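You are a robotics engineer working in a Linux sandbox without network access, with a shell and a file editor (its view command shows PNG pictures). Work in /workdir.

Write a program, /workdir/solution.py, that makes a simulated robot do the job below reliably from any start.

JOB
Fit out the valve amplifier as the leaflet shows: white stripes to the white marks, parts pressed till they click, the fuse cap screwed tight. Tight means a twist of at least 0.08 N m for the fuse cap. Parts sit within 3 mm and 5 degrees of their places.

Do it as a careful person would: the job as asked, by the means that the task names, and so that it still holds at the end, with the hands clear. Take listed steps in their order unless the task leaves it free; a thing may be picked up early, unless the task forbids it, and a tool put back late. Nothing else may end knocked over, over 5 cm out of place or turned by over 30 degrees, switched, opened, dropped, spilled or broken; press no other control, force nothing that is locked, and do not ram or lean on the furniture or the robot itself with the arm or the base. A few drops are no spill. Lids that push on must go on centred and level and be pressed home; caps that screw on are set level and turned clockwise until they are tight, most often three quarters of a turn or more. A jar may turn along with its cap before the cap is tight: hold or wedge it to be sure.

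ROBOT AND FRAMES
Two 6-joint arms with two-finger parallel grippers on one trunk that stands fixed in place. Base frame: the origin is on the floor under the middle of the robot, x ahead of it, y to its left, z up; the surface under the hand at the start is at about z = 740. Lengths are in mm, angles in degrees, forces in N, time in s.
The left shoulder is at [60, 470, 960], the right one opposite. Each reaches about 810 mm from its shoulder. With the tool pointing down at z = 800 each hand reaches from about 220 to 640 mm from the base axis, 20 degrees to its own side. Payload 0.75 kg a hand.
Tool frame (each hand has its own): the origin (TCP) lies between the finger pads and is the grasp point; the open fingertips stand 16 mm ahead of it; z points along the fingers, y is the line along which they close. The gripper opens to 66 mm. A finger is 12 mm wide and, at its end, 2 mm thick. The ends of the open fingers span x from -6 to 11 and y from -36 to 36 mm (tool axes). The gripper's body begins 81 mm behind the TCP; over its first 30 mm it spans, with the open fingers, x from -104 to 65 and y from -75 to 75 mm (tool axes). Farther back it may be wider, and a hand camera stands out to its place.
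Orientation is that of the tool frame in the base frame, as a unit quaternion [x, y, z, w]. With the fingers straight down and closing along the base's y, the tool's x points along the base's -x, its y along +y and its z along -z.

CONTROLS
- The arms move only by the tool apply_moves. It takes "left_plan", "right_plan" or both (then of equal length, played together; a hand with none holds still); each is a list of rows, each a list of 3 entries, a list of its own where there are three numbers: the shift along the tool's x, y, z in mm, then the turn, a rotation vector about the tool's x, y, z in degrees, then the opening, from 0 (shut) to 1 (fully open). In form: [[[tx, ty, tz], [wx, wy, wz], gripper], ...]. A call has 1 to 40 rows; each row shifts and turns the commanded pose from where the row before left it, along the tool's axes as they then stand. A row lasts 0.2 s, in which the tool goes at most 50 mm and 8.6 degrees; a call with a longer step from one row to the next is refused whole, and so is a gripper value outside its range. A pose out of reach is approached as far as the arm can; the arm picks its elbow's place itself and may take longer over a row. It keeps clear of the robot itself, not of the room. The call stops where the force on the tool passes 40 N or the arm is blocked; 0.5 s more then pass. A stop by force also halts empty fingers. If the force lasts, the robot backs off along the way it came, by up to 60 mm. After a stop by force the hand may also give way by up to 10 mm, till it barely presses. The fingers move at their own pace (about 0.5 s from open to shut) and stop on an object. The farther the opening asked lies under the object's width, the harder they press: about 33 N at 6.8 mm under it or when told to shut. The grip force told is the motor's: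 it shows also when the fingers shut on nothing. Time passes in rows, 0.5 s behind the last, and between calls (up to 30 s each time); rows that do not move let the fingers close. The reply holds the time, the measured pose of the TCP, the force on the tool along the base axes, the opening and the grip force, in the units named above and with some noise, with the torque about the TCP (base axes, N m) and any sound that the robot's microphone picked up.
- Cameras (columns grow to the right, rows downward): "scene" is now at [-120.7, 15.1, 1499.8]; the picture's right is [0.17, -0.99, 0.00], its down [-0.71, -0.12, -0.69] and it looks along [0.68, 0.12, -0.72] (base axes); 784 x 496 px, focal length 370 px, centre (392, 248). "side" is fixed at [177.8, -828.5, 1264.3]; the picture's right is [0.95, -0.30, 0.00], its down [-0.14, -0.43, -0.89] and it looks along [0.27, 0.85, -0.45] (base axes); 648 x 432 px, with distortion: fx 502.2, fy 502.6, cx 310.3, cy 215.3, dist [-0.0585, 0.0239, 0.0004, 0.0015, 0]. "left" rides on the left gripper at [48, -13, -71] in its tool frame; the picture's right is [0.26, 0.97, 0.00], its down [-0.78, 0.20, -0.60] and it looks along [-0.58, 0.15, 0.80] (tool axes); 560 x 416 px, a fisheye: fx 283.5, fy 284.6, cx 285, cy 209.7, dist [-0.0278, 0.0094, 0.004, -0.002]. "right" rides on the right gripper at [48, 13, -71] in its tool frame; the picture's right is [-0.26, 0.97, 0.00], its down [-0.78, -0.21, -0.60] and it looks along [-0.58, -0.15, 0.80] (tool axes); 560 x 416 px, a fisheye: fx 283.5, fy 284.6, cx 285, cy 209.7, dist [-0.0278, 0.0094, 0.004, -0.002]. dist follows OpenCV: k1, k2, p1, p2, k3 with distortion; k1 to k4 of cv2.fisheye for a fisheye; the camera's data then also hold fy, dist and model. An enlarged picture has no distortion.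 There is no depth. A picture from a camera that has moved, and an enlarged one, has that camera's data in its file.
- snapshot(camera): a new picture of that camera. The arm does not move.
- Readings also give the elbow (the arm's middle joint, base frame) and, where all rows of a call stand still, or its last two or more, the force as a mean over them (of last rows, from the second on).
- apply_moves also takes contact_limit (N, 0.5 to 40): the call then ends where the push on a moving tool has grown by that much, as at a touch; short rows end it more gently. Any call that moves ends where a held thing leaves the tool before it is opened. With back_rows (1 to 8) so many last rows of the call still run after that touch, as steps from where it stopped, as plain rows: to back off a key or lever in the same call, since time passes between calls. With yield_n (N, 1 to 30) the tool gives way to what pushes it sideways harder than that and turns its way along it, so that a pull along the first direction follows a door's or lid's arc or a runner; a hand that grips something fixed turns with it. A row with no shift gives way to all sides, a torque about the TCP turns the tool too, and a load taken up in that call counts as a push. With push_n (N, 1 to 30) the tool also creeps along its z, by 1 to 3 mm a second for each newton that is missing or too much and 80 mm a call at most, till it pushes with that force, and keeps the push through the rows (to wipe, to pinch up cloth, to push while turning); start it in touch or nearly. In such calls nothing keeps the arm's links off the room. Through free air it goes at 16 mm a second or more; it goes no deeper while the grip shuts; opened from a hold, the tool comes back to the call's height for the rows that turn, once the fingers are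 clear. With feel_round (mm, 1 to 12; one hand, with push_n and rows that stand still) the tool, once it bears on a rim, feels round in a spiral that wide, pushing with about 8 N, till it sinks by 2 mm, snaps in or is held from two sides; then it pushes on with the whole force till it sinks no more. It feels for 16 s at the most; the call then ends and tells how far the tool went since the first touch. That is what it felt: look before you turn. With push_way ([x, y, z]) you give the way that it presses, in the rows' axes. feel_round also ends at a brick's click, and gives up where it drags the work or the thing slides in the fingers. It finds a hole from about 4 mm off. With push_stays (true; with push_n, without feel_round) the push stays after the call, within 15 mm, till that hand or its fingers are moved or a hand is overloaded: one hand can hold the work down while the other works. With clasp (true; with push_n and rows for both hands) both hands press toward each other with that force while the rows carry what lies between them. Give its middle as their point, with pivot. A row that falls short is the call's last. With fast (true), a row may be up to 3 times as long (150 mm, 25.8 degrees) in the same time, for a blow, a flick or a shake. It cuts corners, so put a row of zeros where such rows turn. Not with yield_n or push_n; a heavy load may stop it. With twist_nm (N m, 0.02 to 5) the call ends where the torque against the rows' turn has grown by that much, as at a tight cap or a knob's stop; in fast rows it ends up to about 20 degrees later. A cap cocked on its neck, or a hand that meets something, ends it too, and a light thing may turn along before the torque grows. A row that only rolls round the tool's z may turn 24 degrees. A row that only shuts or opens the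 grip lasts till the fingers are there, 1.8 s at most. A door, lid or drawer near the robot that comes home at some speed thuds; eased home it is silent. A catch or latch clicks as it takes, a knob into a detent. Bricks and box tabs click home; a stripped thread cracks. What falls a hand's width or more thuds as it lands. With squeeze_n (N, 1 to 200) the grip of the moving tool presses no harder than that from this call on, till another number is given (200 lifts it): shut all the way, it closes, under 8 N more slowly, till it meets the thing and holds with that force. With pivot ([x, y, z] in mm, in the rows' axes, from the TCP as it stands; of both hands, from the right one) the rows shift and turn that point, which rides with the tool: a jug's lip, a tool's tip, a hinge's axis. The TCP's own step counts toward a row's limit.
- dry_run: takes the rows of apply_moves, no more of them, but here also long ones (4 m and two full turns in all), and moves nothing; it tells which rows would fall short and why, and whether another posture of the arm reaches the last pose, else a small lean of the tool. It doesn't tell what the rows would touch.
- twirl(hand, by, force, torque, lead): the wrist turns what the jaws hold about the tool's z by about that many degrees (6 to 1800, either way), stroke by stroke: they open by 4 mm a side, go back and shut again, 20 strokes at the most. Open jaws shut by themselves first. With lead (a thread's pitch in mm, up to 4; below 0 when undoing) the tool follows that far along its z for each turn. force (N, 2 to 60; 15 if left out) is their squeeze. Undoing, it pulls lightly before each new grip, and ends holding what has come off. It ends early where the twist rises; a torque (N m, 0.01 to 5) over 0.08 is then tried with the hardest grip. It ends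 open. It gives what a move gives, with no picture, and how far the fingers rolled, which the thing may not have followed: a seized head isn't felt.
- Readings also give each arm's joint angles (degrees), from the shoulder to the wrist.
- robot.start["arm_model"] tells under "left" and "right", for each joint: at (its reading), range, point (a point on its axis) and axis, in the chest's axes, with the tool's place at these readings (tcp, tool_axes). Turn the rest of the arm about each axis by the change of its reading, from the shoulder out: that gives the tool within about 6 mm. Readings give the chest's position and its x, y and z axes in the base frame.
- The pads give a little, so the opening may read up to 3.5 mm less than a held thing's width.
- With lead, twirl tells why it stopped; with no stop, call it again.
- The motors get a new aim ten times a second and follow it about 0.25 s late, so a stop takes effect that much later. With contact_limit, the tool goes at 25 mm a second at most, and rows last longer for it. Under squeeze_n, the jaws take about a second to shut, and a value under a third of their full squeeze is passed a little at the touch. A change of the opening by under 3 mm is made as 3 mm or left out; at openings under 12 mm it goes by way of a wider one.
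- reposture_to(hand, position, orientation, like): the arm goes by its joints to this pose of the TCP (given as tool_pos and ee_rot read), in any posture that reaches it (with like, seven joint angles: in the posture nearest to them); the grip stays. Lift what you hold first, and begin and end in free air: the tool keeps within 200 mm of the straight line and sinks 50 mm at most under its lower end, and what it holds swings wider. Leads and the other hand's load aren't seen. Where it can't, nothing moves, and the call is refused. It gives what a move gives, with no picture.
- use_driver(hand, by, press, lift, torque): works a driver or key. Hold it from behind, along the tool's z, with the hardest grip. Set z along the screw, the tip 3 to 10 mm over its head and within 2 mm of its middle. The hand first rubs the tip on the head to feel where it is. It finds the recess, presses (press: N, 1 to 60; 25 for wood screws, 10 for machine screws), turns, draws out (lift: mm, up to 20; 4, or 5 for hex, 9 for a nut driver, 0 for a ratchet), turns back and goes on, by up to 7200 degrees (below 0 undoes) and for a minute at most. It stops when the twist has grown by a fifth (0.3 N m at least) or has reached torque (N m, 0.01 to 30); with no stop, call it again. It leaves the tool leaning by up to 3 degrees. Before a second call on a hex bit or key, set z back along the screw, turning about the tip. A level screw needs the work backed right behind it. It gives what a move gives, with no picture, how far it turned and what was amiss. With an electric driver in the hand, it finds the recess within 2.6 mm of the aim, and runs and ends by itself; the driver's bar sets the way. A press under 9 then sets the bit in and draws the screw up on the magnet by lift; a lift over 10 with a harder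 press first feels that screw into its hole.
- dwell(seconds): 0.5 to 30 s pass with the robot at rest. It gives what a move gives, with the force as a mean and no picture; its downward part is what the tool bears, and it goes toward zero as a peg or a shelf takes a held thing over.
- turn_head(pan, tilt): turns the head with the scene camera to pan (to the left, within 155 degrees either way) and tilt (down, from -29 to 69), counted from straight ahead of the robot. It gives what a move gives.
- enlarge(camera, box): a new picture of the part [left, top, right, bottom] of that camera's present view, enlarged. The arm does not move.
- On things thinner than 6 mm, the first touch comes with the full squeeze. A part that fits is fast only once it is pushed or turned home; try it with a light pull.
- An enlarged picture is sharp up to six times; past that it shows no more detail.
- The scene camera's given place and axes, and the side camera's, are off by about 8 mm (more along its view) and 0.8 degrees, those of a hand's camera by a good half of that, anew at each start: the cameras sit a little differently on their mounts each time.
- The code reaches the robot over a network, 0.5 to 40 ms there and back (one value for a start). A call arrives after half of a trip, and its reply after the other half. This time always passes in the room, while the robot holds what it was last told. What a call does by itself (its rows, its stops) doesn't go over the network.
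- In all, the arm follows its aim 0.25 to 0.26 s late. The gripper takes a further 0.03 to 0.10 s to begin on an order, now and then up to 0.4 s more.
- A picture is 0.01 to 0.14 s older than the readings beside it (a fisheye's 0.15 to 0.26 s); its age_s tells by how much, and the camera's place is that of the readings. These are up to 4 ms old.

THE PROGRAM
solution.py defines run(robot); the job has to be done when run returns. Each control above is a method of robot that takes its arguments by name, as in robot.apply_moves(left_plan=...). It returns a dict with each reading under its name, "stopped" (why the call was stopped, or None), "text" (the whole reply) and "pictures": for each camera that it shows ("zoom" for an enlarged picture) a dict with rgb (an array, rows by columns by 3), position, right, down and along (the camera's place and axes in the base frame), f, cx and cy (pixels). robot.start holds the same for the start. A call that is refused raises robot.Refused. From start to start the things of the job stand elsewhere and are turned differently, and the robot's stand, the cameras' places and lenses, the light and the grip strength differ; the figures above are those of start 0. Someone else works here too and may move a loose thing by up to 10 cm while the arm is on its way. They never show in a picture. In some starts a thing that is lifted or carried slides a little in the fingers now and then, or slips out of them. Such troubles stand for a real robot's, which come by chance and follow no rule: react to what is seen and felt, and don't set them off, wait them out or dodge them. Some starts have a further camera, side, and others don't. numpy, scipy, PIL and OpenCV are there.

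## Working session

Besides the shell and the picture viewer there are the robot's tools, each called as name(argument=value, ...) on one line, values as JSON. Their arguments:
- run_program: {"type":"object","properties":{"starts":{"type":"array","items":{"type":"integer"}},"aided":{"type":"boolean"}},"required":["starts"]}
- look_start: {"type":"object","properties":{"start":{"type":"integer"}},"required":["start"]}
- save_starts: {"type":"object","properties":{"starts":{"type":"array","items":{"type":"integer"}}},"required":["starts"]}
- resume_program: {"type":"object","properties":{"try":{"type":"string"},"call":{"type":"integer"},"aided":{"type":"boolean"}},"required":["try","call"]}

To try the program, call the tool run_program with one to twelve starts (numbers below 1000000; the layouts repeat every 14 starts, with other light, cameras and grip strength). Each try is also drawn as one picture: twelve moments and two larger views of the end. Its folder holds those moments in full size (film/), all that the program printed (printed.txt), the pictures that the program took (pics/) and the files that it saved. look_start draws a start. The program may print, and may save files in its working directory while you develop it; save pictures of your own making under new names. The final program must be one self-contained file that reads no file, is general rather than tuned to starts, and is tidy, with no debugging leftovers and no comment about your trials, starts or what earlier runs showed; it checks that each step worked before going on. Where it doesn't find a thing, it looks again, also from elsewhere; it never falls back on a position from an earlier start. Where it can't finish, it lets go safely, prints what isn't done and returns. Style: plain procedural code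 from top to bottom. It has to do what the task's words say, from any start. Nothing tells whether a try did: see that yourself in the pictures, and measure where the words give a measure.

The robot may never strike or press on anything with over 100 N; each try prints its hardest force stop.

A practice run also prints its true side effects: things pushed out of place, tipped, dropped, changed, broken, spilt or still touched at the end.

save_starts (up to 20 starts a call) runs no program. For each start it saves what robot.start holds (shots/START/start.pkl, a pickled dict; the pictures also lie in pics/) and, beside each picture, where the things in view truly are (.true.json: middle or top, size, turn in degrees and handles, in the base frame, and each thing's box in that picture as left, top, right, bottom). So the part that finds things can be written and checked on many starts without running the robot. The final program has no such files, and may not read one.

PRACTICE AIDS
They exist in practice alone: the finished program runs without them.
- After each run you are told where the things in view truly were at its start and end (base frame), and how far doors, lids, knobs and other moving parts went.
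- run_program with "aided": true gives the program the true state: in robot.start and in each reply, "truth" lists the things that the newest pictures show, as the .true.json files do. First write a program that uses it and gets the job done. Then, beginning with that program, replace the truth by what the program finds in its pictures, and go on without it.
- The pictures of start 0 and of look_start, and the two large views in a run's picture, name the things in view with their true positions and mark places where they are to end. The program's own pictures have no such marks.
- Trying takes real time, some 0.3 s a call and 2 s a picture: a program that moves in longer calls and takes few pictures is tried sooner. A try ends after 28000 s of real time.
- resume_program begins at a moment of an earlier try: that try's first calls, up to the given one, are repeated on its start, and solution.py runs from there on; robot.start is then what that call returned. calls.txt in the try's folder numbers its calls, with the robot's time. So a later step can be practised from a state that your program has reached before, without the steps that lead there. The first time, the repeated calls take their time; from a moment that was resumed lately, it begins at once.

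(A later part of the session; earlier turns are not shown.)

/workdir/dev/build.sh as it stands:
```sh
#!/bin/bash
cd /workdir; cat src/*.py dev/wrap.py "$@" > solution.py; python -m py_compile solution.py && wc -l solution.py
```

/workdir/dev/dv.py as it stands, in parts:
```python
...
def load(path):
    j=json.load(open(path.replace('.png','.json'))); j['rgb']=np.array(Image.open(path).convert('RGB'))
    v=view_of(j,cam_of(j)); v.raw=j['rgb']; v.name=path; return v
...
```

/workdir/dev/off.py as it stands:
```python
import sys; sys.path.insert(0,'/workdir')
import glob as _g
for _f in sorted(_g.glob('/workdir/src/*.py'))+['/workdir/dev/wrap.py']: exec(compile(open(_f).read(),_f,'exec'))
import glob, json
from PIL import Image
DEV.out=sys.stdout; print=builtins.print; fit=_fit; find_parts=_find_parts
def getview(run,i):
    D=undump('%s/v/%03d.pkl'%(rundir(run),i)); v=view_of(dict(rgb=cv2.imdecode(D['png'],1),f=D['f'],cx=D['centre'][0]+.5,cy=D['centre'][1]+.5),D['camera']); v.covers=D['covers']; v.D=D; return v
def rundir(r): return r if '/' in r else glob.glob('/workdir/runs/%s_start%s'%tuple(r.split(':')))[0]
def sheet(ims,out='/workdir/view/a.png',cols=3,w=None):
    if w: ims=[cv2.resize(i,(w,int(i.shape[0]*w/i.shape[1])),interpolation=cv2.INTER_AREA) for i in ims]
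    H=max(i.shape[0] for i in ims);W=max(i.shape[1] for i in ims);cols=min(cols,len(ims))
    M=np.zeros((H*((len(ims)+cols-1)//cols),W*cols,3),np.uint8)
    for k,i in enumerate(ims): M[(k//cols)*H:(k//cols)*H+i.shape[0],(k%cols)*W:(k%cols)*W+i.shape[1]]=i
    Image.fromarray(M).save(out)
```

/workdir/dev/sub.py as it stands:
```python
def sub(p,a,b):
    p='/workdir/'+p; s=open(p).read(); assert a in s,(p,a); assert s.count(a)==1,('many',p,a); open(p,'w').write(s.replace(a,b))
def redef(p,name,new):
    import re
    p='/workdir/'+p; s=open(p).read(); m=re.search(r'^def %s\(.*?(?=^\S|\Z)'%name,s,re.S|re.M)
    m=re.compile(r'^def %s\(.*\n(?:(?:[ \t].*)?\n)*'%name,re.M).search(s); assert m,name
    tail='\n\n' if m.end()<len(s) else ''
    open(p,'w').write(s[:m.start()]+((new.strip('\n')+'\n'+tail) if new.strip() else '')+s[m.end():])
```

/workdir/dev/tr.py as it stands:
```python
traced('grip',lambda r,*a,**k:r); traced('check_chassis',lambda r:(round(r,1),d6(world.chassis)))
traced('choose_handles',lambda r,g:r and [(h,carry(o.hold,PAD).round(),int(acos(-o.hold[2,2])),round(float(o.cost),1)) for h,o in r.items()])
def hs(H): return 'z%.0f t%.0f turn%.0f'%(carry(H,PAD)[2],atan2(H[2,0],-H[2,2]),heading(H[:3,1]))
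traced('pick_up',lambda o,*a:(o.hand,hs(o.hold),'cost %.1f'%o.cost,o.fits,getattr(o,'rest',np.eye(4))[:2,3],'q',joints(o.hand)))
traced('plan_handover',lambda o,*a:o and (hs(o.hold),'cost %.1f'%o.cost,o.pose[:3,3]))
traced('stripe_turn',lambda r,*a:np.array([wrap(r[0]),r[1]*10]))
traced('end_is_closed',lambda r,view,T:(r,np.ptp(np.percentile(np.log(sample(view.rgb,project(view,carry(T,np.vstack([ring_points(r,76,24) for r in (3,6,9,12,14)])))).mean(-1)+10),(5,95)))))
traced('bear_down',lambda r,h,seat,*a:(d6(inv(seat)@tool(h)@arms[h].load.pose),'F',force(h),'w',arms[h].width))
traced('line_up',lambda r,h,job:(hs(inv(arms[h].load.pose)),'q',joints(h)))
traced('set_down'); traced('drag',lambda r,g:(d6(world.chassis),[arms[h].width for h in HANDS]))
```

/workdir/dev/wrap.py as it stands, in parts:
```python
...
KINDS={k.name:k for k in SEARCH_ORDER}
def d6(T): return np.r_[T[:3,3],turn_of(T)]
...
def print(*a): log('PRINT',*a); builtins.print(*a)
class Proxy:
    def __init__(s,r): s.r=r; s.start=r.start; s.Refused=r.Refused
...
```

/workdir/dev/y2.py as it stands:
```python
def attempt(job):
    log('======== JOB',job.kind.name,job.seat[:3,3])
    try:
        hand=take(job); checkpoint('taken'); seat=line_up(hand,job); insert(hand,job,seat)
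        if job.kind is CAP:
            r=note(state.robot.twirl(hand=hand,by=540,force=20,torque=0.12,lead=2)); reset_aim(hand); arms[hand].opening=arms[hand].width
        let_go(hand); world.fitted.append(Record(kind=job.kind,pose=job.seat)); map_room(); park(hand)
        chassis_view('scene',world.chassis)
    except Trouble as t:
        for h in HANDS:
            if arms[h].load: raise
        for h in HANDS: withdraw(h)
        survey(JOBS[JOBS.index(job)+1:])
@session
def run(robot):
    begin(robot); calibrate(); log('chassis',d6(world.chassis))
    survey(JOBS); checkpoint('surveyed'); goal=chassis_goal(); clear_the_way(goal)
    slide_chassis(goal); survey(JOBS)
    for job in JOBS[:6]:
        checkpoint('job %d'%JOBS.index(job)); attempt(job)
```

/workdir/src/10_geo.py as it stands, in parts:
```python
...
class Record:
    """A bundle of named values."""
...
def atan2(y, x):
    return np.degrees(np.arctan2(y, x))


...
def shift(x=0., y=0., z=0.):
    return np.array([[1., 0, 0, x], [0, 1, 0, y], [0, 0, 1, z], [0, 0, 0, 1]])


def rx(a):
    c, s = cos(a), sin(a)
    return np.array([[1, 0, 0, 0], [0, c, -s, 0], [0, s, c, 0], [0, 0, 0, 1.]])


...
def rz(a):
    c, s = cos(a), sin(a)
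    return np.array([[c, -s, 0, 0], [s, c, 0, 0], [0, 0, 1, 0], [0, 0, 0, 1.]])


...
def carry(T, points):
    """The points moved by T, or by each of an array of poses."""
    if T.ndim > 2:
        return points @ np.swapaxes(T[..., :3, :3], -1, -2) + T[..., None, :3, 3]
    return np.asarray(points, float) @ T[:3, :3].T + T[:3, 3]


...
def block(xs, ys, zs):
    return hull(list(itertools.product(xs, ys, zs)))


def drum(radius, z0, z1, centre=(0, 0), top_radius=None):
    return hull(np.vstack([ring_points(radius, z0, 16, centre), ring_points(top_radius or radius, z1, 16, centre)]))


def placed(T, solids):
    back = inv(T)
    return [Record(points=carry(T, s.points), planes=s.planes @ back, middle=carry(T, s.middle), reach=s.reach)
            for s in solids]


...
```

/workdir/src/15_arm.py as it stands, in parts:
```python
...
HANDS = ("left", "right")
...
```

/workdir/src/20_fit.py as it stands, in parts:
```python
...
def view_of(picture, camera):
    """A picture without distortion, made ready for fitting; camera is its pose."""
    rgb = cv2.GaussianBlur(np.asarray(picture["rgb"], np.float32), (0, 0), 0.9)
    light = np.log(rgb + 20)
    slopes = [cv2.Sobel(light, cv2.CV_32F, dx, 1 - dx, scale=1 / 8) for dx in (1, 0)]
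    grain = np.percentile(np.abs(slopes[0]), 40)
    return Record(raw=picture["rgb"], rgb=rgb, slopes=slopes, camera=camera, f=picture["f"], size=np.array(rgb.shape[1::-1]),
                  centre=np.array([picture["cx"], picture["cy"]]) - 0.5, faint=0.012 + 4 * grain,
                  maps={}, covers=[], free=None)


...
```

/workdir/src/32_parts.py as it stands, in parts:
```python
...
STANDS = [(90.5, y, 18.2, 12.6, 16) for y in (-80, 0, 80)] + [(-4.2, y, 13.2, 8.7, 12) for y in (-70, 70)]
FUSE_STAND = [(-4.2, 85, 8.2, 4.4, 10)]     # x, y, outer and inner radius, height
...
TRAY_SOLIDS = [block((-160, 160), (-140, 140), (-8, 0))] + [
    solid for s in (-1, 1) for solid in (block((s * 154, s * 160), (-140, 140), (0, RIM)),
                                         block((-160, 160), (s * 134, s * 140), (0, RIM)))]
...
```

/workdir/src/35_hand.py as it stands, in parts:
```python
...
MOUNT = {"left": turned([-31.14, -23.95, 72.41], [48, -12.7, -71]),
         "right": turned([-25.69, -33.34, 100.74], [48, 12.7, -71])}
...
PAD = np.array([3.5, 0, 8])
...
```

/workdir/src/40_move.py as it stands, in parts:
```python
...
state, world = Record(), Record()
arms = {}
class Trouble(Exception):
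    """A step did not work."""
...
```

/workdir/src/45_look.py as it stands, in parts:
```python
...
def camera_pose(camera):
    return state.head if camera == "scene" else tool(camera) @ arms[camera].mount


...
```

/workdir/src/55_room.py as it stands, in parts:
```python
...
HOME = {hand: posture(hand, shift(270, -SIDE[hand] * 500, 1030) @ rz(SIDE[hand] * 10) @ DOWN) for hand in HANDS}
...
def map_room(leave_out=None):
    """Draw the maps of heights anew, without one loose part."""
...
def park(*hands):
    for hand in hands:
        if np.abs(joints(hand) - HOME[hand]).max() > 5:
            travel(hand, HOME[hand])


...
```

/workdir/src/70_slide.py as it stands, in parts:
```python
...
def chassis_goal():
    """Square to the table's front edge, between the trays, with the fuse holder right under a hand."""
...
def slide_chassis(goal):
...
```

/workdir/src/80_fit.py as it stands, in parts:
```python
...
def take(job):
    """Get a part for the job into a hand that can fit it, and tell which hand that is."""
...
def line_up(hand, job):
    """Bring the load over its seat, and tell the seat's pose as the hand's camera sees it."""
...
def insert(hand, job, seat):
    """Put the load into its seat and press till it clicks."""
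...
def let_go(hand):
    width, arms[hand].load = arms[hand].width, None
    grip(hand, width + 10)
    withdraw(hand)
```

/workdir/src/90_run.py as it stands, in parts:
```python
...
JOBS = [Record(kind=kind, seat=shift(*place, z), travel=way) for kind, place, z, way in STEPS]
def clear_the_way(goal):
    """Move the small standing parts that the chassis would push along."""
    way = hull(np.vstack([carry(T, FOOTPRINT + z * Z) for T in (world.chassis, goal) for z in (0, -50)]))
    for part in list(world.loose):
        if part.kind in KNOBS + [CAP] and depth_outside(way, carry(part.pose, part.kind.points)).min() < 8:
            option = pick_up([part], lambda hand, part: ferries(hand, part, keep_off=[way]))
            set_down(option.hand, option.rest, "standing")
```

run_program(starts=[6,11,7,13])

```text
start 6: the program ran to its end; ended at 97 s after 46 calls; force stops 0; side effects: none; picture: runs/015_start6/film.png
truly, at the start (base frame, mm): amplifier chassis middle [550.0, 60.0, 789.0], turned -90.0 degrees; fuse middle [567.0, -171.0, 764.0], turned -89.0 degrees; transformer cover middle [572.0, -292.0, 776.0], turned -137.0 degrees; large valve middle [528.0, 446.0, 767.0], turned 42.0 degrees; large valve middle [685.0, 267.0, 768.0], turned -179.0 degrees; brown-based valve middle [675.0, 366.0, 762.0], turned 143.0 degrees; small valve middle [557.0, 252.0, 762.0], turned -140.0 degrees; small valve middle [624.0, 416.0, 758.0], turned 175.0 degrees; valve screen middle [452.0, 365.0, 766.0], turned 39.0 degrees; valve screen middle [353.0, 465.0, 758.0], turned 80.0 degrees; capacitor middle [691.0, -312.0, 763.0], turned 147.0 degrees; capacitor middle [677.0, -208.0, 763.0], turned 73.0 degrees; grey knob middle [334.0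, -69.0, 749.0], turned 38.0 degrees; black knob middle [376.0, -345.0, 749.0], turned -81.0 degrees; grey knob middle [457.0, -345.0, 757.0], turned 164.0 degrees; fuse cap middle [616.0, -165.0, 760.0], turned 57.0 degrees
truly, at the end (base frame, mm): amplifier chassis middle [550.0, 60.0, 789.0], turned -90.0 degrees; fuse middle [567.0, -171.0, 764.0], turned -89.0 degrees; transformer cover middle [572.0, -292.0, 776.0], turned -137.0 degrees; large valve middle [528.0, 446.0, 767.0], turned 42.0 degrees; large valve middle [685.0, 267.0, 768.0], turned -179.0 degrees; brown-based valve middle [675.0, 366.0, 762.0], turned 143.0 degrees; small valve middle [557.0, 252.0, 762.0], turned -140.0 degrees; small valve middle [624.0, 416.0, 758.0], turned 175.0 degrees; valve screen middle [452.0, 365.0, 766.0], turned 39.0 degrees; valve screen middle [353.0, 465.0, 758.0], turned 80.0 degrees; capacitor middle [691.0, -312.0, 763.0], turned 147.0 degrees; capacitor middle [677.0, -208.0, 763.0], turned 73.0 degrees; grey knob middle [334.0, -69.0, 749.0], turned 38.0 degrees; black knob middle [376.0, -345.0, 749.0], turned -81.0 degrees; grey knob middle [457.0, -345.0, 757.0], turned 164.0 degrees; fuse cap middle [616.0, -165.0, 760.0], turned 57.0 degrees
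CRASH ^^^^^^^^^^^^^^^
  File "solution.py", line 302, in sample
    values = cv2.remap(image, grid, None, cv2.INTER_LINEAR, borderMode=cv2.BORDER_REPLICATE)
cv2.error: OpenCV(4.12.0) /io/opencv/modules/imgproc/src/imgwarp.cpp:694: error: (-215:Assertion failed) !ssize.empty() in function 'remapBilinear'

start 11: the program ran to its end; ended at 95 s after 46 calls; force stops 0; side effects: none; picture: runs/015_start11/film.png
truly, at the start (base frame, mm): amplifier chassis middle [553.0, 47.0, 789.0], turned -88.0 degrees; fuse middle [570.0, -187.0, 764.0], turned -93.0 degrees; transformer cover middle [542.0, -353.0, 776.0], turned -151.0 degrees; large valve middle [585.0, 456.0, 767.0], turned 121.0 degrees; large valve middle [702.0, 277.0, 768.0], turned 33.0 degrees; brown-based valve middle [599.0, 328.0, 763.0], turned 152.0 degrees; small valve middle [553.0, 341.0, 758.0], turned 94.0 degrees; small valve middle [751.0, 375.0, 750.0], turned 47.0 degrees; valve screen middle [366.0, 334.0, 758.0], turned 93.0 degrees; valve screen middle [307.0, 222.0, 758.0], turned 162.0 degrees; capacitor middle [659.0, -264.0, 763.0], turned 122.0 degrees; capacitor middle [674.0, -356.0, 763.0], turned -174.0 degrees; grey knob middle [363.0, -106.0, 749.0], turned -82.0 degrees; black knob middle [465.0, -261.0, 757.0], turned -113.0 degrees; grey knob middle [327.0, -264.0, 749.0], turned 101.0 degrees; fuse cap middle [583.0, -153.0, 760.0], turned -83.0 degrees
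truly, at the end (base frame, mm): amplifier chassis middle [553.0, 47.0, 789.0], turned -88.0 degrees; fuse middle [570.0, -187.0, 764.0], turned -93.0 degrees; transformer cover middle [542.0, -353.0, 776.0], turned -151.0 degrees; large valve middle [585.0, 456.0, 767.0], turned 121.0 degrees; large valve middle [702.0, 277.0, 768.0], turned 33.0 degrees; brown-based valve middle [599.0, 328.0, 763.0], turned 152.0 degrees; small valve middle [553.0, 341.0, 758.0], turned 94.0 degrees; small valve middle [751.0, 375.0, 750.0], turned 47.0 degrees; valve screen middle [366.0, 334.0, 758.0], turned 93.0 degrees; valve screen middle [307.0, 222.0, 758.0], turned 162.0 degrees; capacitor middle [659.0, -264.0, 763.0], turned 122.0 degrees; capacitor middle [674.0, -356.0, 763.0], turned -174.0 degrees; grey knob middle [363.0, -106.0, 749.0], turned -82.0 degrees; black knob middle [465.0, -261.0, 757.0], turned -113.0 degrees; grey knob middle [327.0, -264.0, 749.0], turned 101.0 degrees; fuse cap middle [583.0, -153.0, 760.0], turned -83.0 degrees
CRASH ^^^^^^^^^^^^^^^
  File "solution.py", line 302, in sample
    values = cv2.remap(image, grid, None, cv2.INTER_LINEAR, borderMode=cv2.BORDER_REPLICATE)
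cv2.error: OpenCV(4.12.0) /io/opencv/modules/imgproc/src/imgwarp.cpp:694: error: (-215:Assertion failed) !ssize.empty() in function 'remapBilinear'

start 7: the program ran to its end; ended at 96 s after 46 calls; force stops 0; side effects: none; picture: runs/015_start7/film.png
truly, at the start (base frame, mm): amplifier chassis middle [547.0, 84.0, 789.0], turned 178.0 degrees; fuse middle [531.0, -198.0, 764.0], turned -81.0 degrees; transformer cover middle [641.0, -214.0, 776.0], turned -150.0 degrees; large valve middle [520.0, 263.0, 771.0], turned 140.0 degrees; large valve middle [613.0, 470.0, 767.0], turned 141.0 degrees; brown-based valve middle [713.0, 437.0, 766.0], turned -83.0 degrees; small valve middle [668.0, 331.0, 758.0], turned -144.0 degrees; small valve middle [568.0, 341.0, 758.0], turned 83.0 degrees; valve screen middle [485.0, 374.0, 766.0], turned -17.0 degrees; valve screen middle [319.0, 233.0, 758.0], turned -95.0 degrees; capacitor middle [687.0, -307.0, 763.0], turned 123.0 degrees; capacitor middle [642.0, -367.0, 763.0], turned 98.0 degrees; grey knob middle [392.0, -83.0, 749.0], turned 66.0 degrees; black knob middle [469.0, -307.0, 757.0], turned 124.0 degrees; grey knob middle [462.0, -411.0, 757.0], turned -35.0 degrees; fuse cap middle [550.0, -356.0, 760.0], turned -154.0 degrees
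truly, at the end (base frame, mm): amplifier chassis middle [547.0, 84.0, 789.0], turned 178.0 degrees; fuse middle [531.0, -198.0, 764.0], turned -81.0 degrees; transformer cover middle [641.0, -214.0, 776.0], turned -150.0 degrees; large valve middle [520.0, 263.0, 771.0], turned 140.0 degrees; large valve middle [613.0, 470.0, 767.0], turned 141.0 degrees; brown-based valve middle [713.0, 437.0, 766.0], turned -83.0 degrees; small valve middle [668.0, 331.0, 758.0], turned -144.0 degrees; small valve middle [568.0, 341.0, 758.0], turned 83.0 degrees; valve screen middle [485.0, 374.0, 766.0], turned -17.0 degrees; valve screen middle [319.0, 233.0, 758.0], turned -95.0 degrees; capacitor middle [687.0, -307.0, 763.0], turned 123.0 degrees; capacitor middle [642.0, -367.0, 763.0], turned 98.0 degrees; grey knob middle [392.0, -83.0, 749.0], turned 66.0 degrees; black knob middle [469.0, -307.0, 757.0], turned 124.0 degrees; grey knob middle [462.0, -411.0, 757.0], turned -35.0 degrees; fuse cap middle [550.0, -356.0, 760.0], turned -154.0 degrees
CRASH ^^^^^^^^^^^^^^^
  File "solution.py", line 302, in sample
    values = cv2.remap(image, grid, None, cv2.INTER_LINEAR, borderMode=cv2.BORDER_REPLICATE)
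cv2.error: OpenCV(4.12.0) /io/opencv/modules/imgproc/src/imgwarp.cpp:694: error: (-215:Assertion failed) !ssize.empty() in function 'remapBilinear'

start 13: the program ran to its end; ended at 153 s after 78 calls; force stops 0; side effects: none; picture: runs/015_start13/film.png
truly, at the start (base frame, mm): amplifier chassis middle [541.0, 63.0, 789.0], turned 169.0 degrees; fuse middle [567.0, -198.0, 764.0], turned -92.0 degrees; transformer cover middle [559.0, -380.0, 776.0], turned -87.0 degrees; large valve middle [535.0, 383.0, 767.0], turned -5.0 degrees; large valve middle [579.0, 512.0, 768.0], turned 64.0 degrees; brown-based valve middle [588.0, 392.0, 762.0], turned -145.0 degrees; small valve middle [686.0, 171.0, 750.0], turned -89.0 degrees; small valve middle [731.0, 294.0, 750.0], turned -178.0 degrees; valve screen middle [460.0, 408.0, 766.0], turned -40.0 degrees; valve screen middle [349.0, 424.0, 758.0], turned -51.0 degrees; capacitor middle [611.0, -176.0, 763.0], turned -46.0 degrees; capacitor middle [598.0, -251.0, 763.0], turned -107.0 degrees; grey knob middle [367.0, -223.0, 749.0], turned -87.0 degrees; black knob middle [459.0, -329.0, 757.0], turned 129.0 degrees; grey knob middle [348.0, -330.0, 749.0], turned 166.0 degrees; fuse cap middle [544.0, -266.0, 760.0], turned 131.0 degrees
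truly, at the end (base frame, mm): amplifier chassis middle [395.0, 27.0, 789.0], turned -179.0 degrees; fuse middle [567.0, -198.0, 764.0], turned -92.0 degrees; transformer cover middle [559.0, -380.0, 776.0], turned -87.0 degrees; large valve middle [535.0, 383.0, 767.0], turned -5.0 degrees; large valve middle [579.0, 512.0, 768.0], turned 64.0 degrees; brown-based valve middle [588.0, 392.0, 762.0], turned -145.0 degrees; small valve middle [686.0, 171.0, 750.0], turned -89.0 degrees; small valve middle [731.0, 294.0, 750.0], turned -178.0 degrees; valve screen middle [460.0, 408.0, 766.0], turned -40.0 degrees; valve screen middle [349.0, 424.0, 758.0], turned -51.0 degrees; capacitor middle [611.0, -176.0, 763.0], turned -46.0 degrees; capacitor middle [598.0, -251.0, 763.0], turned -107.0 degrees; grey knob middle [367.0, -223.0, 749.0], turned -87.0 degrees; black knob middle [459.0, -329.0, 757.0], turned 129.0 degrees; grey knob middle [348.0, -330.0, 749.0], turned 166.0 degrees; fuse cap middle [544.0, -266.0, 760.0], turned 131.0 degrees
CRASH ^^^^^^^^^^^^^^^
  File "solution.py", line 302, in sample
    values = cv2.remap(image, grid, None, cv2.INTER_LINEAR, borderMode=cv2.BORDER_REPLICATE)
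cv2.error: OpenCV(4.12.0) /io/opencv/modules/imgproc/src/imgwarp.cpp:694: error: (-215:Assertion failed) !ssize.empty() in function 'remapBilinear'
```

```bash
cd /workdir/runs; for s in 6 13; do grep -A40 -m1 CRASH 015_start$s/out.txt | grep -A1 File | grep -v '^--' | tail -8 | cut -c1-200; done; grep -v 'camera_sighting\|find_chassis' 015_start13/out.txt | head -24 | cut -c1-220
```

```text
  File "solution.py", line 1763, in pick_up
    look_closely(hand, part)
  File "solution.py", line 1705, in look_closely
    scores = [f.score * paint_score(view, kind, f.pose) ** 0.5 for f in found]
  File "solution.py", line 1011, in paint_score
    seen = inside(plan, pixels) * sample(plan.free, pixels)
  File "solution.py", line 302, in sample
    values = cv2.remap(image, grid, None, cv2.INTER_LINEAR, borderMode=cv2.BORDER_REPLICATE)
  File "solution.py", line 1763, in pick_up
    look_closely(hand, part)
  File "solution.py", line 1705, in look_closely
    scores = [f.score * paint_score(view, kind, f.pose) ** 0.5 for f in found]
  File "solution.py", line 1011, in paint_score
    seen = inside(plan, pixels) * sample(plan.free, pixels)
  File "solution.py", line 302, in sample
    values = cv2.remap(image, grid, None, cv2.INTER_LINEAR, borderMode=cv2.BORDER_REPLICATE)
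   9.2 #8 grip ['left', 30] 30.00 cpu 0.0
  10.4 #10 grip ['left', 66.0] 66.00 cpu 0.0
  41.3 #23 grip ['right', 30] 30.00 cpu 0.0
  42.7 #25 grip ['right', 66.0] 66.00 cpu 0.0
  76.0 #38 chassis [540.3  62.9 788.    0.    0.  168.8]
  76.0 #44 survey 13s 15 of 15 transfo/s83(560,-380) capacit/l85(612,-223) capacit/l78(584,-186) fuse ca/s82(543,-265) black k/s78(458,-328) brown-b/l42(570,420) large v/l65(538,530) large v/l59(547,345) screen/l83(436,3
  76.0 #44 CHECKPOINT surveyed
  76.0 #44 choose_handles [] [('left', array([-40., -12.,  12.]), 31, 1.4), ('right', array([118.,  62.,  14.]), 7, 0.5)] cpu 0.1
 107.1 #50 grip ['left', 0] 31.10 cpu 0.0
 108.0 #51 grip ['right', 0] 17.30 cpu 0.0
 119.5 #61 drag [] (array([ 394.9,   27.7,  788. ,   -0. ,   -0. , -179.2]), [30.2, 17.3]) cpu 0.1
 119.5 #62   TEXT apply_moves None left hand out of reach, approached as far as the arm can: row 1 (row 1: the arm can't take that pose from this posture; short by 0.0 mm and 4.0 degrees)
 121.3 #62 grip ['left', 48] 47.70 cpu 0.0
 122.2 #63 grip ['right', 32] 32.30 cpu 0.0
 133.5 #68   fit v24 scene check_chassis score 0.88 sup 569 moved [ 0.4  0.3  0.   0.  -0.  -0.1]
 133.5 #68 check_chassis [] (np.float64(0.8), array([ 394.5,   27.4,  788. ,   -0. ,   -0. , -179.3])) cpu 0.4
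 134.9 #75 survey 12s 15 of 15 transfo/s84(560,-380) capacit/l85(612,-223) capacit/l78(584,-186) fuse ca/s82(543,-265) black k/s78(458,-328) brown-b/l44(569,420) large v/l65(538,530) large v/l59(547,345) screen/l83(436,3
 134.9 #75 CHECKPOINT job 0
 134.9 #75 ======== JOB transformer cover [-105.   52.    0.]
 152.9 #78   fit v31 right look_closely score 0.95 sup 95 moved [-0.1  1.7 -0.3  0.   0.   0.2]
 152.9 #78 CRASH Traceback (most recent call last):
  File "solution.py", line 2130, in run
    try: body(Proxy(robot))
         ~~~~^^^^^^^^^^^^^^
```

```bash
cd /workdir; python - <<'E'
exec(open('/workdir/dev/sub.py').read())
sub('src/20_fit.py','covers=[], free=None)','covers=[], free=np.ones(rgb.shape[:2], np.float32))')
E
cat > dev/mock.py <<'E'
# offline run of the planning logic with ideal arms and eyes:  mock.py layout...
exec(open('/workdir/dev/off.py').read())
R=pickle.load(open('/tmp/near.pkl','rb'))
M=Record(clock=0.)
def rows_along(hand,path,pushes=None):
    arms[hand].goal=path[-1]; assert np.isfinite(path).all(); return [0]*len(path)
def play(plans,rest=1,**k):
    M.clock+=.5+.2*(rest+max(map(len,plans.values())))
    for h,rows in plans.items():
        a=arms[h]
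        if rows: a.motors=a.goal
        if a.opening>0: a.width=a.opening
def reset_aim(h): pass
DUMMY=np.random.default_rng(0).integers(60,200,(64,64,3)).astype(np.uint8)
def look(camera,points):
    M.pics+=1; assert np.isfinite(points).all(); return view_of(dict(rgb=DUMMY,f=30,cx=32,cy=32),camera_pose(camera))
def fit(views,outline,T,tw,*a,**k): return Record(pose=T,score=.9,support=100,amounts=np.zeros(len(tw)),spread=np.eye(len(tw))*.01)
_ps,_st,_ec,_co=paint_score,stripe_turn,end_is_closed,close_on
def paint_score(v,k,T): _ps(v,k,T); M.flip+=1; return 1-1e-6*M.flip
def stripe_turn(v,k,T):
    _st(v,k,T); who=sys._getframe(1).f_code.co_name
    if who=='look_over': return M.rng.uniform(0,360),1
    return 0,1
def end_is_closed(v,T): _ec(v,T); return M.rng.random()<.5
def close_on(hand,kind,T,width):
    arms[hand].width=width-1; return _co(hand,kind,T,width)
def survey(jobs): park(*HANDS); map_room()
def check_chassis(): return 0
def hs(H): return 'z%.0f t%.0f'%(carry(H,PAD)[2],atan2(H[2,0],-H[2,2]))
def setup(s):
    W=pickle.load(open('/tmp/sv%d.pkl'%s,'rb')); world.chassis=W['chassis']; world.trays=W['trays']; world.fitted=[]; world.backdrop=[block((775,900),(-140,260),(740,1040))]
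    world.tray_solids=sum([placed(T,TRAY_SOLIDS+[drum(r,0,h,(x,y)) for x,y,r,_,h in st]) for T,st in zip(W['trays'],(STANDS,FUSE_STAND))],[])
    world.loose=[Record(kind=KINDS[n],stance=st,pose=shift(z=-d[2])@T) for s2,i,n,st,T,sc,e,d in R if s2==s]
    for h in HANDS: arms[h]=Record(offsets=np.zeros(7),motors=HOME[h],width=66,opening=66,load=None,mount=MOUNT[h],trim=np.zeros((2,6)),way=np.zeros(6))
    state.head=shift(-120,15,1500)@rz(-88)@rx(-137); state.heard=[]; state.reading={'time':0}
    M.clock=M.pics=M.flip=0; M.rng=np.random.default_rng(s); map_room()
_pick_up,_ph=pick_up,plan_handover
def pick_up(*a):
    o=_pick_up(*a); M.line+=' %s[%s %.0f]'%(o.hand[0],hs(o.hold),o.cost); return o
def plan_handover(*a):
    o=_ph(*a); M.line+=' >%s'%(o and '[%s %.0f]'%(hs(o.hold),o.cost)); return o
Trouble.__init__=lambda s,*a:Exception.__init__(s,*a)
def one(s):
    setup(14+s%14); M.rng=np.random.default_rng(s); out='%d:'%s; t=time.time(); M.line=''
    goal=chassis_goal(); clear_the_way(goal); slide_chassis(goal); out+=M.line+' at %s'%d6(world.chassis)[[0,1,5]]
    for job in JOBS:
        M.line='\n   '+job.kind.name[:9]; t0=M.clock
        try:
            hand=take(job); seat=line_up(hand,job); insert(hand,job,seat); let_go(hand)
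        except Trouble as e:
            M.line+=' TROUBLE %s %s'%(e,[f.name for f in traceback.extract_tb(e.__traceback__)][1:])
            for h in HANDS: arms[h].load=None; arms[h].motors=HOME[h]
        world.fitted.append(Record(kind=job.kind,pose=job.seat)); map_room()
        if VERBOSE or 'TROUBLE' in M.line: out+=M.line+' %.0fs'%(M.clock-t0)
    return out+'\n   robot %.0fs pics %d cpu %.0fs'%(M.clock,M.pics,time.time()-t)
VERBOSE='v' in sys.argv
if __name__=='__main__':
    from multiprocessing import Pool
    for l in Pool(2).imap(one,[int(a) for a in sys.argv[1:] if a!='v'] or range(14)): print(l)
E
export OMP_NUM_THREADS=1 OPENBLAS_NUM_THREADS=1; python dev/mock.py v 6 13
```

```text
6: r[z12 t-0 5] at [342.  55. -90.]
   transform r[z40 t-0 7] l[z40 t-30 3] 50s
   fuse r[z31 t-0 0] 31s
   fuse cap TROUBLE the fuse cap is not to be seen ['take', 'loose'] 0s
   capacitor r[z21 t-120 1] >[z47 t-0 1] 43s
   capacitor r[z37 t-80 4] >[z47 t-6 2] 48s
   small val l[z28 t-90 1] >None TROUBLE the small valve can't be passed on as it is held ['take', 'hand_over'] 9s
   small val l[z9 t-90 1] >[z43 t-0 1] 49s
   brown-bas l[z11 t80 9] >[z57 t-24 3] 51s
   screen l[z38 t100 0] >[z62 t-36 5] 52s
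   screen l[z38 t90 0] >[z62 t-0 1] 59s
   large val l[z36 t-90 1] >[z62 t-18 2] 48s
   large val l[z36 t80 2] >[z62 t-0 1] 53s
   black kno r[z13 t-6 0] 25s
   grey knob r[z12 t-24 2] 28s
   grey knob r[z12 t-0 0] 32s
   robot 635s pics 52 cpu 18s
13: at [398.2  26.9 179.7]
   transform r[z40 t-18 2] 26s
   fuse r[z31 t-0 0] 25s
   fuse cap r[z15 t-0 0] 26s
   capacitor r[z22 t80 0] >[z47 t-6 1] 43s
   capacitor r[z15 t-100 0] >[z47 t-0 1] 49s
   small val l[z24 t-50 7] >None TROUBLE the small valve can't be passed on as it is held ['take', 'hand_over'] 12s
   small val TROUBLE there is no grasp on the small valve ['take', 'pick_up', 'pick_up'] 0s
   brown-bas l[z34 t-90 0] >[z57 t-0 1] 58s
   screen l[z38 t100 0] >[z62 t-36 6] 51s
   screen l[z38 t100 0] >[z62 t-0 1] 49s
   large val l[z36 t-100 0] >[z62 t-18 2] 54s
   large val l[z36 t90 0] >[z62 t-6 1] 52s
   black kno r[z12 t-0 5] l[z12 t-18 1] 53s
   grey knob r[z12 t-0 7] l[z12 t-24 2] 52s
   grey knob r[z12 t-0 6] l[z12 t-24 2] 53s
   robot 641s pics 50 cpu 23s
```

```bash
cd /workdir; dev/build.sh dev/tr.py dev/y2.py
```

```text
2165 solution.py
```

run_program(starts=[6,11,7,13])

```text
start 6: the program ran to its end; ended at 97 s after 46 calls; force stops 0; side effects: none; picture: runs/016_start6/film.png
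truly, at the start (base frame, mm): amplifier chassis middle [550.0, 60.0, 789.0], turned -90.0 degrees; fuse middle [567.0, -171.0, 764.0], turned -89.0 degrees; transformer cover middle [572.0, -292.0, 776.0], turned -137.0 degrees; large valve middle [528.0, 446.0, 767.0], turned 42.0 degrees; large valve middle [685.0, 267.0, 768.0], turned -179.0 degrees; brown-based valve middle [675.0, 366.0, 762.0], turned 143.0 degrees; small valve middle [557.0, 252.0, 762.0], turned -140.0 degrees; small valve middle [624.0, 416.0, 758.0], turned 175.0 degrees; valve screen middle [452.0, 365.0, 766.0], turned 39.0 degrees; valve screen middle [353.0, 465.0, 758.0], turned 80.0 degrees; capacitor middle [691.0, -312.0, 763.0], turned 147.0 degrees; capacitor middle [677.0, -208.0, 763.0], turned 73.0 degrees; grey knob middle [334.0, -69.0, 749.0], turned 38.0 degrees; black knob middle [376.0, -345.0, 749.0], turned -81.0 degrees; grey knob middle [457.0, -345.0, 757.0], turned 164.0 degrees; fuse cap middle [616.0, -165.0, 760.0], turned 57.0 degrees
truly, at the end (base frame, mm): amplifier chassis middle [550.0, 60.0, 789.0], turned -90.0 degrees; fuse middle [567.0, -171.0, 764.0], turned -89.0 degrees; transformer cover middle [572.0, -292.0, 776.0], turned -137.0 degrees; large valve middle [528.0, 446.0, 767.0], turned 42.0 degrees; large valve middle [685.0, 267.0, 768.0], turned -179.0 degrees; brown-based valve middle [675.0, 366.0, 762.0], turned 143.0 degrees; small valve middle [557.0, 252.0, 762.0], turned -140.0 degrees; small valve middle [624.0, 416.0, 758.0], turned 175.0 degrees; valve screen middle [452.0, 365.0, 766.0], turned 39.0 degrees; valve screen middle [353.0, 465.0, 758.0], turned 80.0 degrees; capacitor middle [691.0, -312.0, 763.0], turned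 147.0 degrees; capacitor middle [677.0, -208.0, 763.0], turned 73.0 degrees; grey knob middle [334.0, -69.0, 749.0], turned 38.0 degrees; black knob middle [376.0, -345.0, 749.0], turned -81.0 degrees; grey knob middle [457.0, -345.0, 757.0], turned 164.0 degrees; fuse cap middle [616.0, -165.0, 760.0], turned 57.0 degrees
CRASH                            ~^^^^^^^^
  File "solution.py", line 1763, in pick_up
    look_closely(hand, part)
    ~~~~~~~~~~~~^^^^^^^^^^^^
  File "solution.py", line 1707, in look_closely
    raise Missing(f"the {kind.name} is not where it was")
<run_path>.Missing: the grey knob is not where it was

start 11: the program ran to its end; ended at 150 s after 83 calls; force stops 0; side effects: amp chassis is still touched; amp screen is still touched; picture: runs/016_start11/film.png
truly, at the start (base frame, mm): amplifier chassis middle [553.0, 47.0, 789.0], turned -88.0 degrees; fuse middle [570.0, -187.0, 764.0], turned -93.0 degrees; transformer cover middle [542.0, -353.0, 776.0], turned -151.0 degrees; large valve middle [585.0, 456.0, 767.0], turned 121.0 degrees; large valve middle [702.0, 277.0, 768.0], turned 33.0 degrees; brown-based valve middle [599.0, 328.0, 763.0], turned 152.0 degrees; small valve middle [553.0, 341.0, 758.0], turned 94.0 degrees; small valve middle [751.0, 375.0, 750.0], turned 47.0 degrees; valve screen middle [366.0, 334.0, 758.0], turned 93.0 degrees; valve screen middle [307.0, 222.0, 758.0], turned 162.0 degrees; capacitor middle [659.0, -264.0, 763.0], turned 122.0 degrees; capacitor middle [674.0, -356.0, 763.0], turned -174.0 degrees; grey knob middle [363.0, -106.0, 749.0], turned -82.0 degrees; black knob middle [465.0, -261.0, 757.0], turned -113.0 degrees; grey knob middle [327.0, -264.0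, 749.0], turned 101.0 degrees; fuse cap middle [583.0, -153.0, 760.0], turned -83.0 degrees
truly, at the end (base frame, mm): amplifier chassis middle [341.0, 80.0, 789.0], turned -92.0 degrees; fuse middle [570.0, -187.0, 764.0], turned -93.0 degrees; transformer cover middle [542.0, -353.0, 776.0], turned -151.0 degrees; large valve middle [585.0, 456.0, 767.0], turned 121.0 degrees; large valve middle [702.0, 277.0, 768.0], turned 33.0 degrees; brown-based valve middle [599.0, 328.0, 763.0], turned 152.0 degrees; small valve middle [553.0, 341.0, 758.0], turned 94.0 degrees; small valve middle [751.0, 375.0, 750.0], turned 47.0 degrees; valve screen middle [366.0, 334.0, 758.0], turned 93.0 degrees; valve screen middle [210.0, 244.0, 757.0], turned -106.0 degrees; capacitor middle [659.0, -264.0, 763.0], turned 122.0 degrees; capacitor middle [674.0, -356.0, 763.0], turned -174.0 degrees; grey knob middle [369.0, -134.0, 749.0], turned -25.0 degrees; black knob middle [465.0, -261.0, 757.0], turned -113.0 degrees; grey knob middle [327.0, -264.0, 749.0], turned 101.0 degrees; fuse cap middle [583.0, -153.0, 760.0], turned -83.0 degrees
CRASH .py", line 1628, in drag
    play(plans, 0)
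    ~~~~^^^^^^^^^^
  File "solution.py", line 793, in play
    raise Trouble(f"a move was stopped ({reply['stopped']})")
<run_path>.Trouble: a move was stopped (stopped in row 2 (left hand): the arm was blocked; the commanded pose is now the measured one)

start 7: the program ran to its end; ended at 96 s after 46 calls; force stops 0; side effects: none; picture: runs/016_start7/film.png
truly, at the start (base frame, mm): amplifier chassis middle [547.0, 84.0, 789.0], turned 178.0 degrees; fuse middle [531.0, -198.0, 764.0], turned -81.0 degrees; transformer cover middle [641.0, -214.0, 776.0], turned -150.0 degrees; large valve middle [520.0, 263.0, 771.0], turned 140.0 degrees; large valve middle [613.0, 470.0, 767.0], turned 141.0 degrees; brown-based valve middle [713.0, 437.0, 766.0], turned -83.0 degrees; small valve middle [668.0, 331.0, 758.0], turned -144.0 degrees; small valve middle [568.0, 341.0, 758.0], turned 83.0 degrees; valve screen middle [485.0, 374.0, 766.0], turned -17.0 degrees; valve screen middle [319.0, 233.0, 758.0], turned -95.0 degrees; capacitor middle [687.0, -307.0, 763.0], turned 123.0 degrees; capacitor middle [642.0, -367.0, 763.0], turned 98.0 degrees; grey knob middle [392.0, -83.0, 749.0], turned 66.0 degrees; black knob middle [469.0, -307.0, 757.0], turned 124.0 degrees; grey knob middle [462.0, -411.0, 757.0], turned -35.0 degrees; fuse cap middle [550.0, -356.0, 760.0], turned -154.0 degrees
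truly, at the end (base frame, mm): amplifier chassis middle [547.0, 84.0, 789.0], turned 178.0 degrees; fuse middle [531.0, -198.0, 764.0], turned -81.0 degrees; transformer cover middle [641.0, -214.0, 776.0], turned -150.0 degrees; large valve middle [520.0, 263.0, 771.0], turned 140.0 degrees; large valve middle [613.0, 470.0, 767.0], turned 141.0 degrees; brown-based valve middle [713.0, 437.0, 766.0], turned -83.0 degrees; small valve middle [668.0, 331.0, 758.0], turned -144.0 degrees; small valve middle [568.0, 341.0, 758.0], turned 83.0 degrees; valve screen middle [485.0, 374.0, 766.0], turned -17.0 degrees; valve screen middle [319.0, 233.0, 758.0], turned -95.0 degrees; capacitor middle [687.0, -307.0, 763.0], turned 123.0 degrees; capacitor middle [642.0, -367.0, 763.0], turned 98.0 degrees; grey knob middle [392.0, -83.0, 749.0], turned 66.0 degrees; black knob middle [469.0, -307.0, 757.0], turned 124.0 degrees; grey knob middle [462.0, -411.0, 757.0], turned -35.0 degrees; fuse cap middle [550.0, -356.0, 760.0], turned -154.0 degrees
CRASH                            ~^^^^^^^^
  File "solution.py", line 1763, in pick_up
    look_closely(hand, part)
    ~~~~~~~~~~~~^^^^^^^^^^^^
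  File "solution.py", line 1707, in look_closely
    raise Missing(f"the {kind.name} is not where it was")
<run_path>.Missing: the grey knob is not where it was

start 13: the program ran to its end; ended at 474 s after 238 calls; force stops 0; side effects: amp input is still touched; picture: runs/016_start13/film.png
truly, at the start (base frame, mm): amplifier chassis middle [541.0, 63.0, 789.0], turned 169.0 degrees; fuse middle [567.0, -198.0, 764.0], turned -92.0 degrees; transformer cover middle [559.0, -380.0, 776.0], turned -87.0 degrees; large valve middle [535.0, 383.0, 767.0], turned -5.0 degrees; large valve middle [579.0, 512.0, 768.0], turned 64.0 degrees; brown-based valve middle [588.0, 392.0, 762.0], turned -145.0 degrees; small valve middle [686.0, 171.0, 750.0], turned -89.0 degrees; small valve middle [731.0, 294.0, 750.0], turned -178.0 degrees; valve screen middle [460.0, 408.0, 766.0], turned -40.0 degrees; valve screen middle [349.0, 424.0, 758.0], turned -51.0 degrees; capacitor middle [611.0, -176.0, 763.0], turned -46.0 degrees; capacitor middle [598.0, -251.0, 763.0], turned -107.0 degrees; grey knob middle [367.0, -223.0, 749.0], turned -87.0 degrees; black knob middle [459.0, -329.0, 757.0], turned 129.0 degrees; grey knob middle [348.0, -330.0, 749.0], turned 166.0 degrees; fuse cap middle [544.0, -266.0, 760.0], turned 131.0 degrees
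truly, at the end (base frame, mm): amplifier chassis middle [394.0, 29.0, 789.0], turned -179.0 degrees; fuse middle [277.0, -34.0, 804.0], turned 89.0 degrees; transformer cover middle [500.0, -21.0, 816.0], turned 0.0 degrees; large valve middle [535.0, 383.0, 767.0], turned -5.0 degrees; large valve middle [579.0, 512.0, 768.0], turned 64.0 degrees; brown-based valve middle [588.0, 392.0, 762.0], turned -145.0 degrees; small valve middle [255.0, 100.0, 1094.0], turned 72.0 degrees; small valve middle [731.0, 294.0, 750.0], turned -178.0 degrees; valve screen middle [460.0, 408.0, 766.0], turned -40.0 degrees; valve screen middle [349.0, 424.0, 758.0], turned -51.0 degrees; capacitor middle [322.0, -34.0, 818.0], turned -10.0 degrees; capacitor middle [370.0, -32.0, 819.0], turned -48.0 degrees; grey knob middle [367.0, -223.0, 749.0], turned -87.0 degrees; black knob middle [459.0, -329.0, 757.0], turned 129.0 degrees; grey knob middle [348.0, -330.0, 749.0], turned 166.0 degrees; fuse cap middle [277.0, -35.0, 816.0], turned 138.0 degrees
CRASH p(hand,job); insert(hand,job,seat)
  File "solution.py", line 1933, in take
    hand = hand_over(giver, job)
  File "solution.py", line 1853, in hand_over
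    raise Trouble(f"the {load.kind.name} can't be passed on as it is held")
<run_path>.Trouble: the small valve can't be passed on as it is held
```

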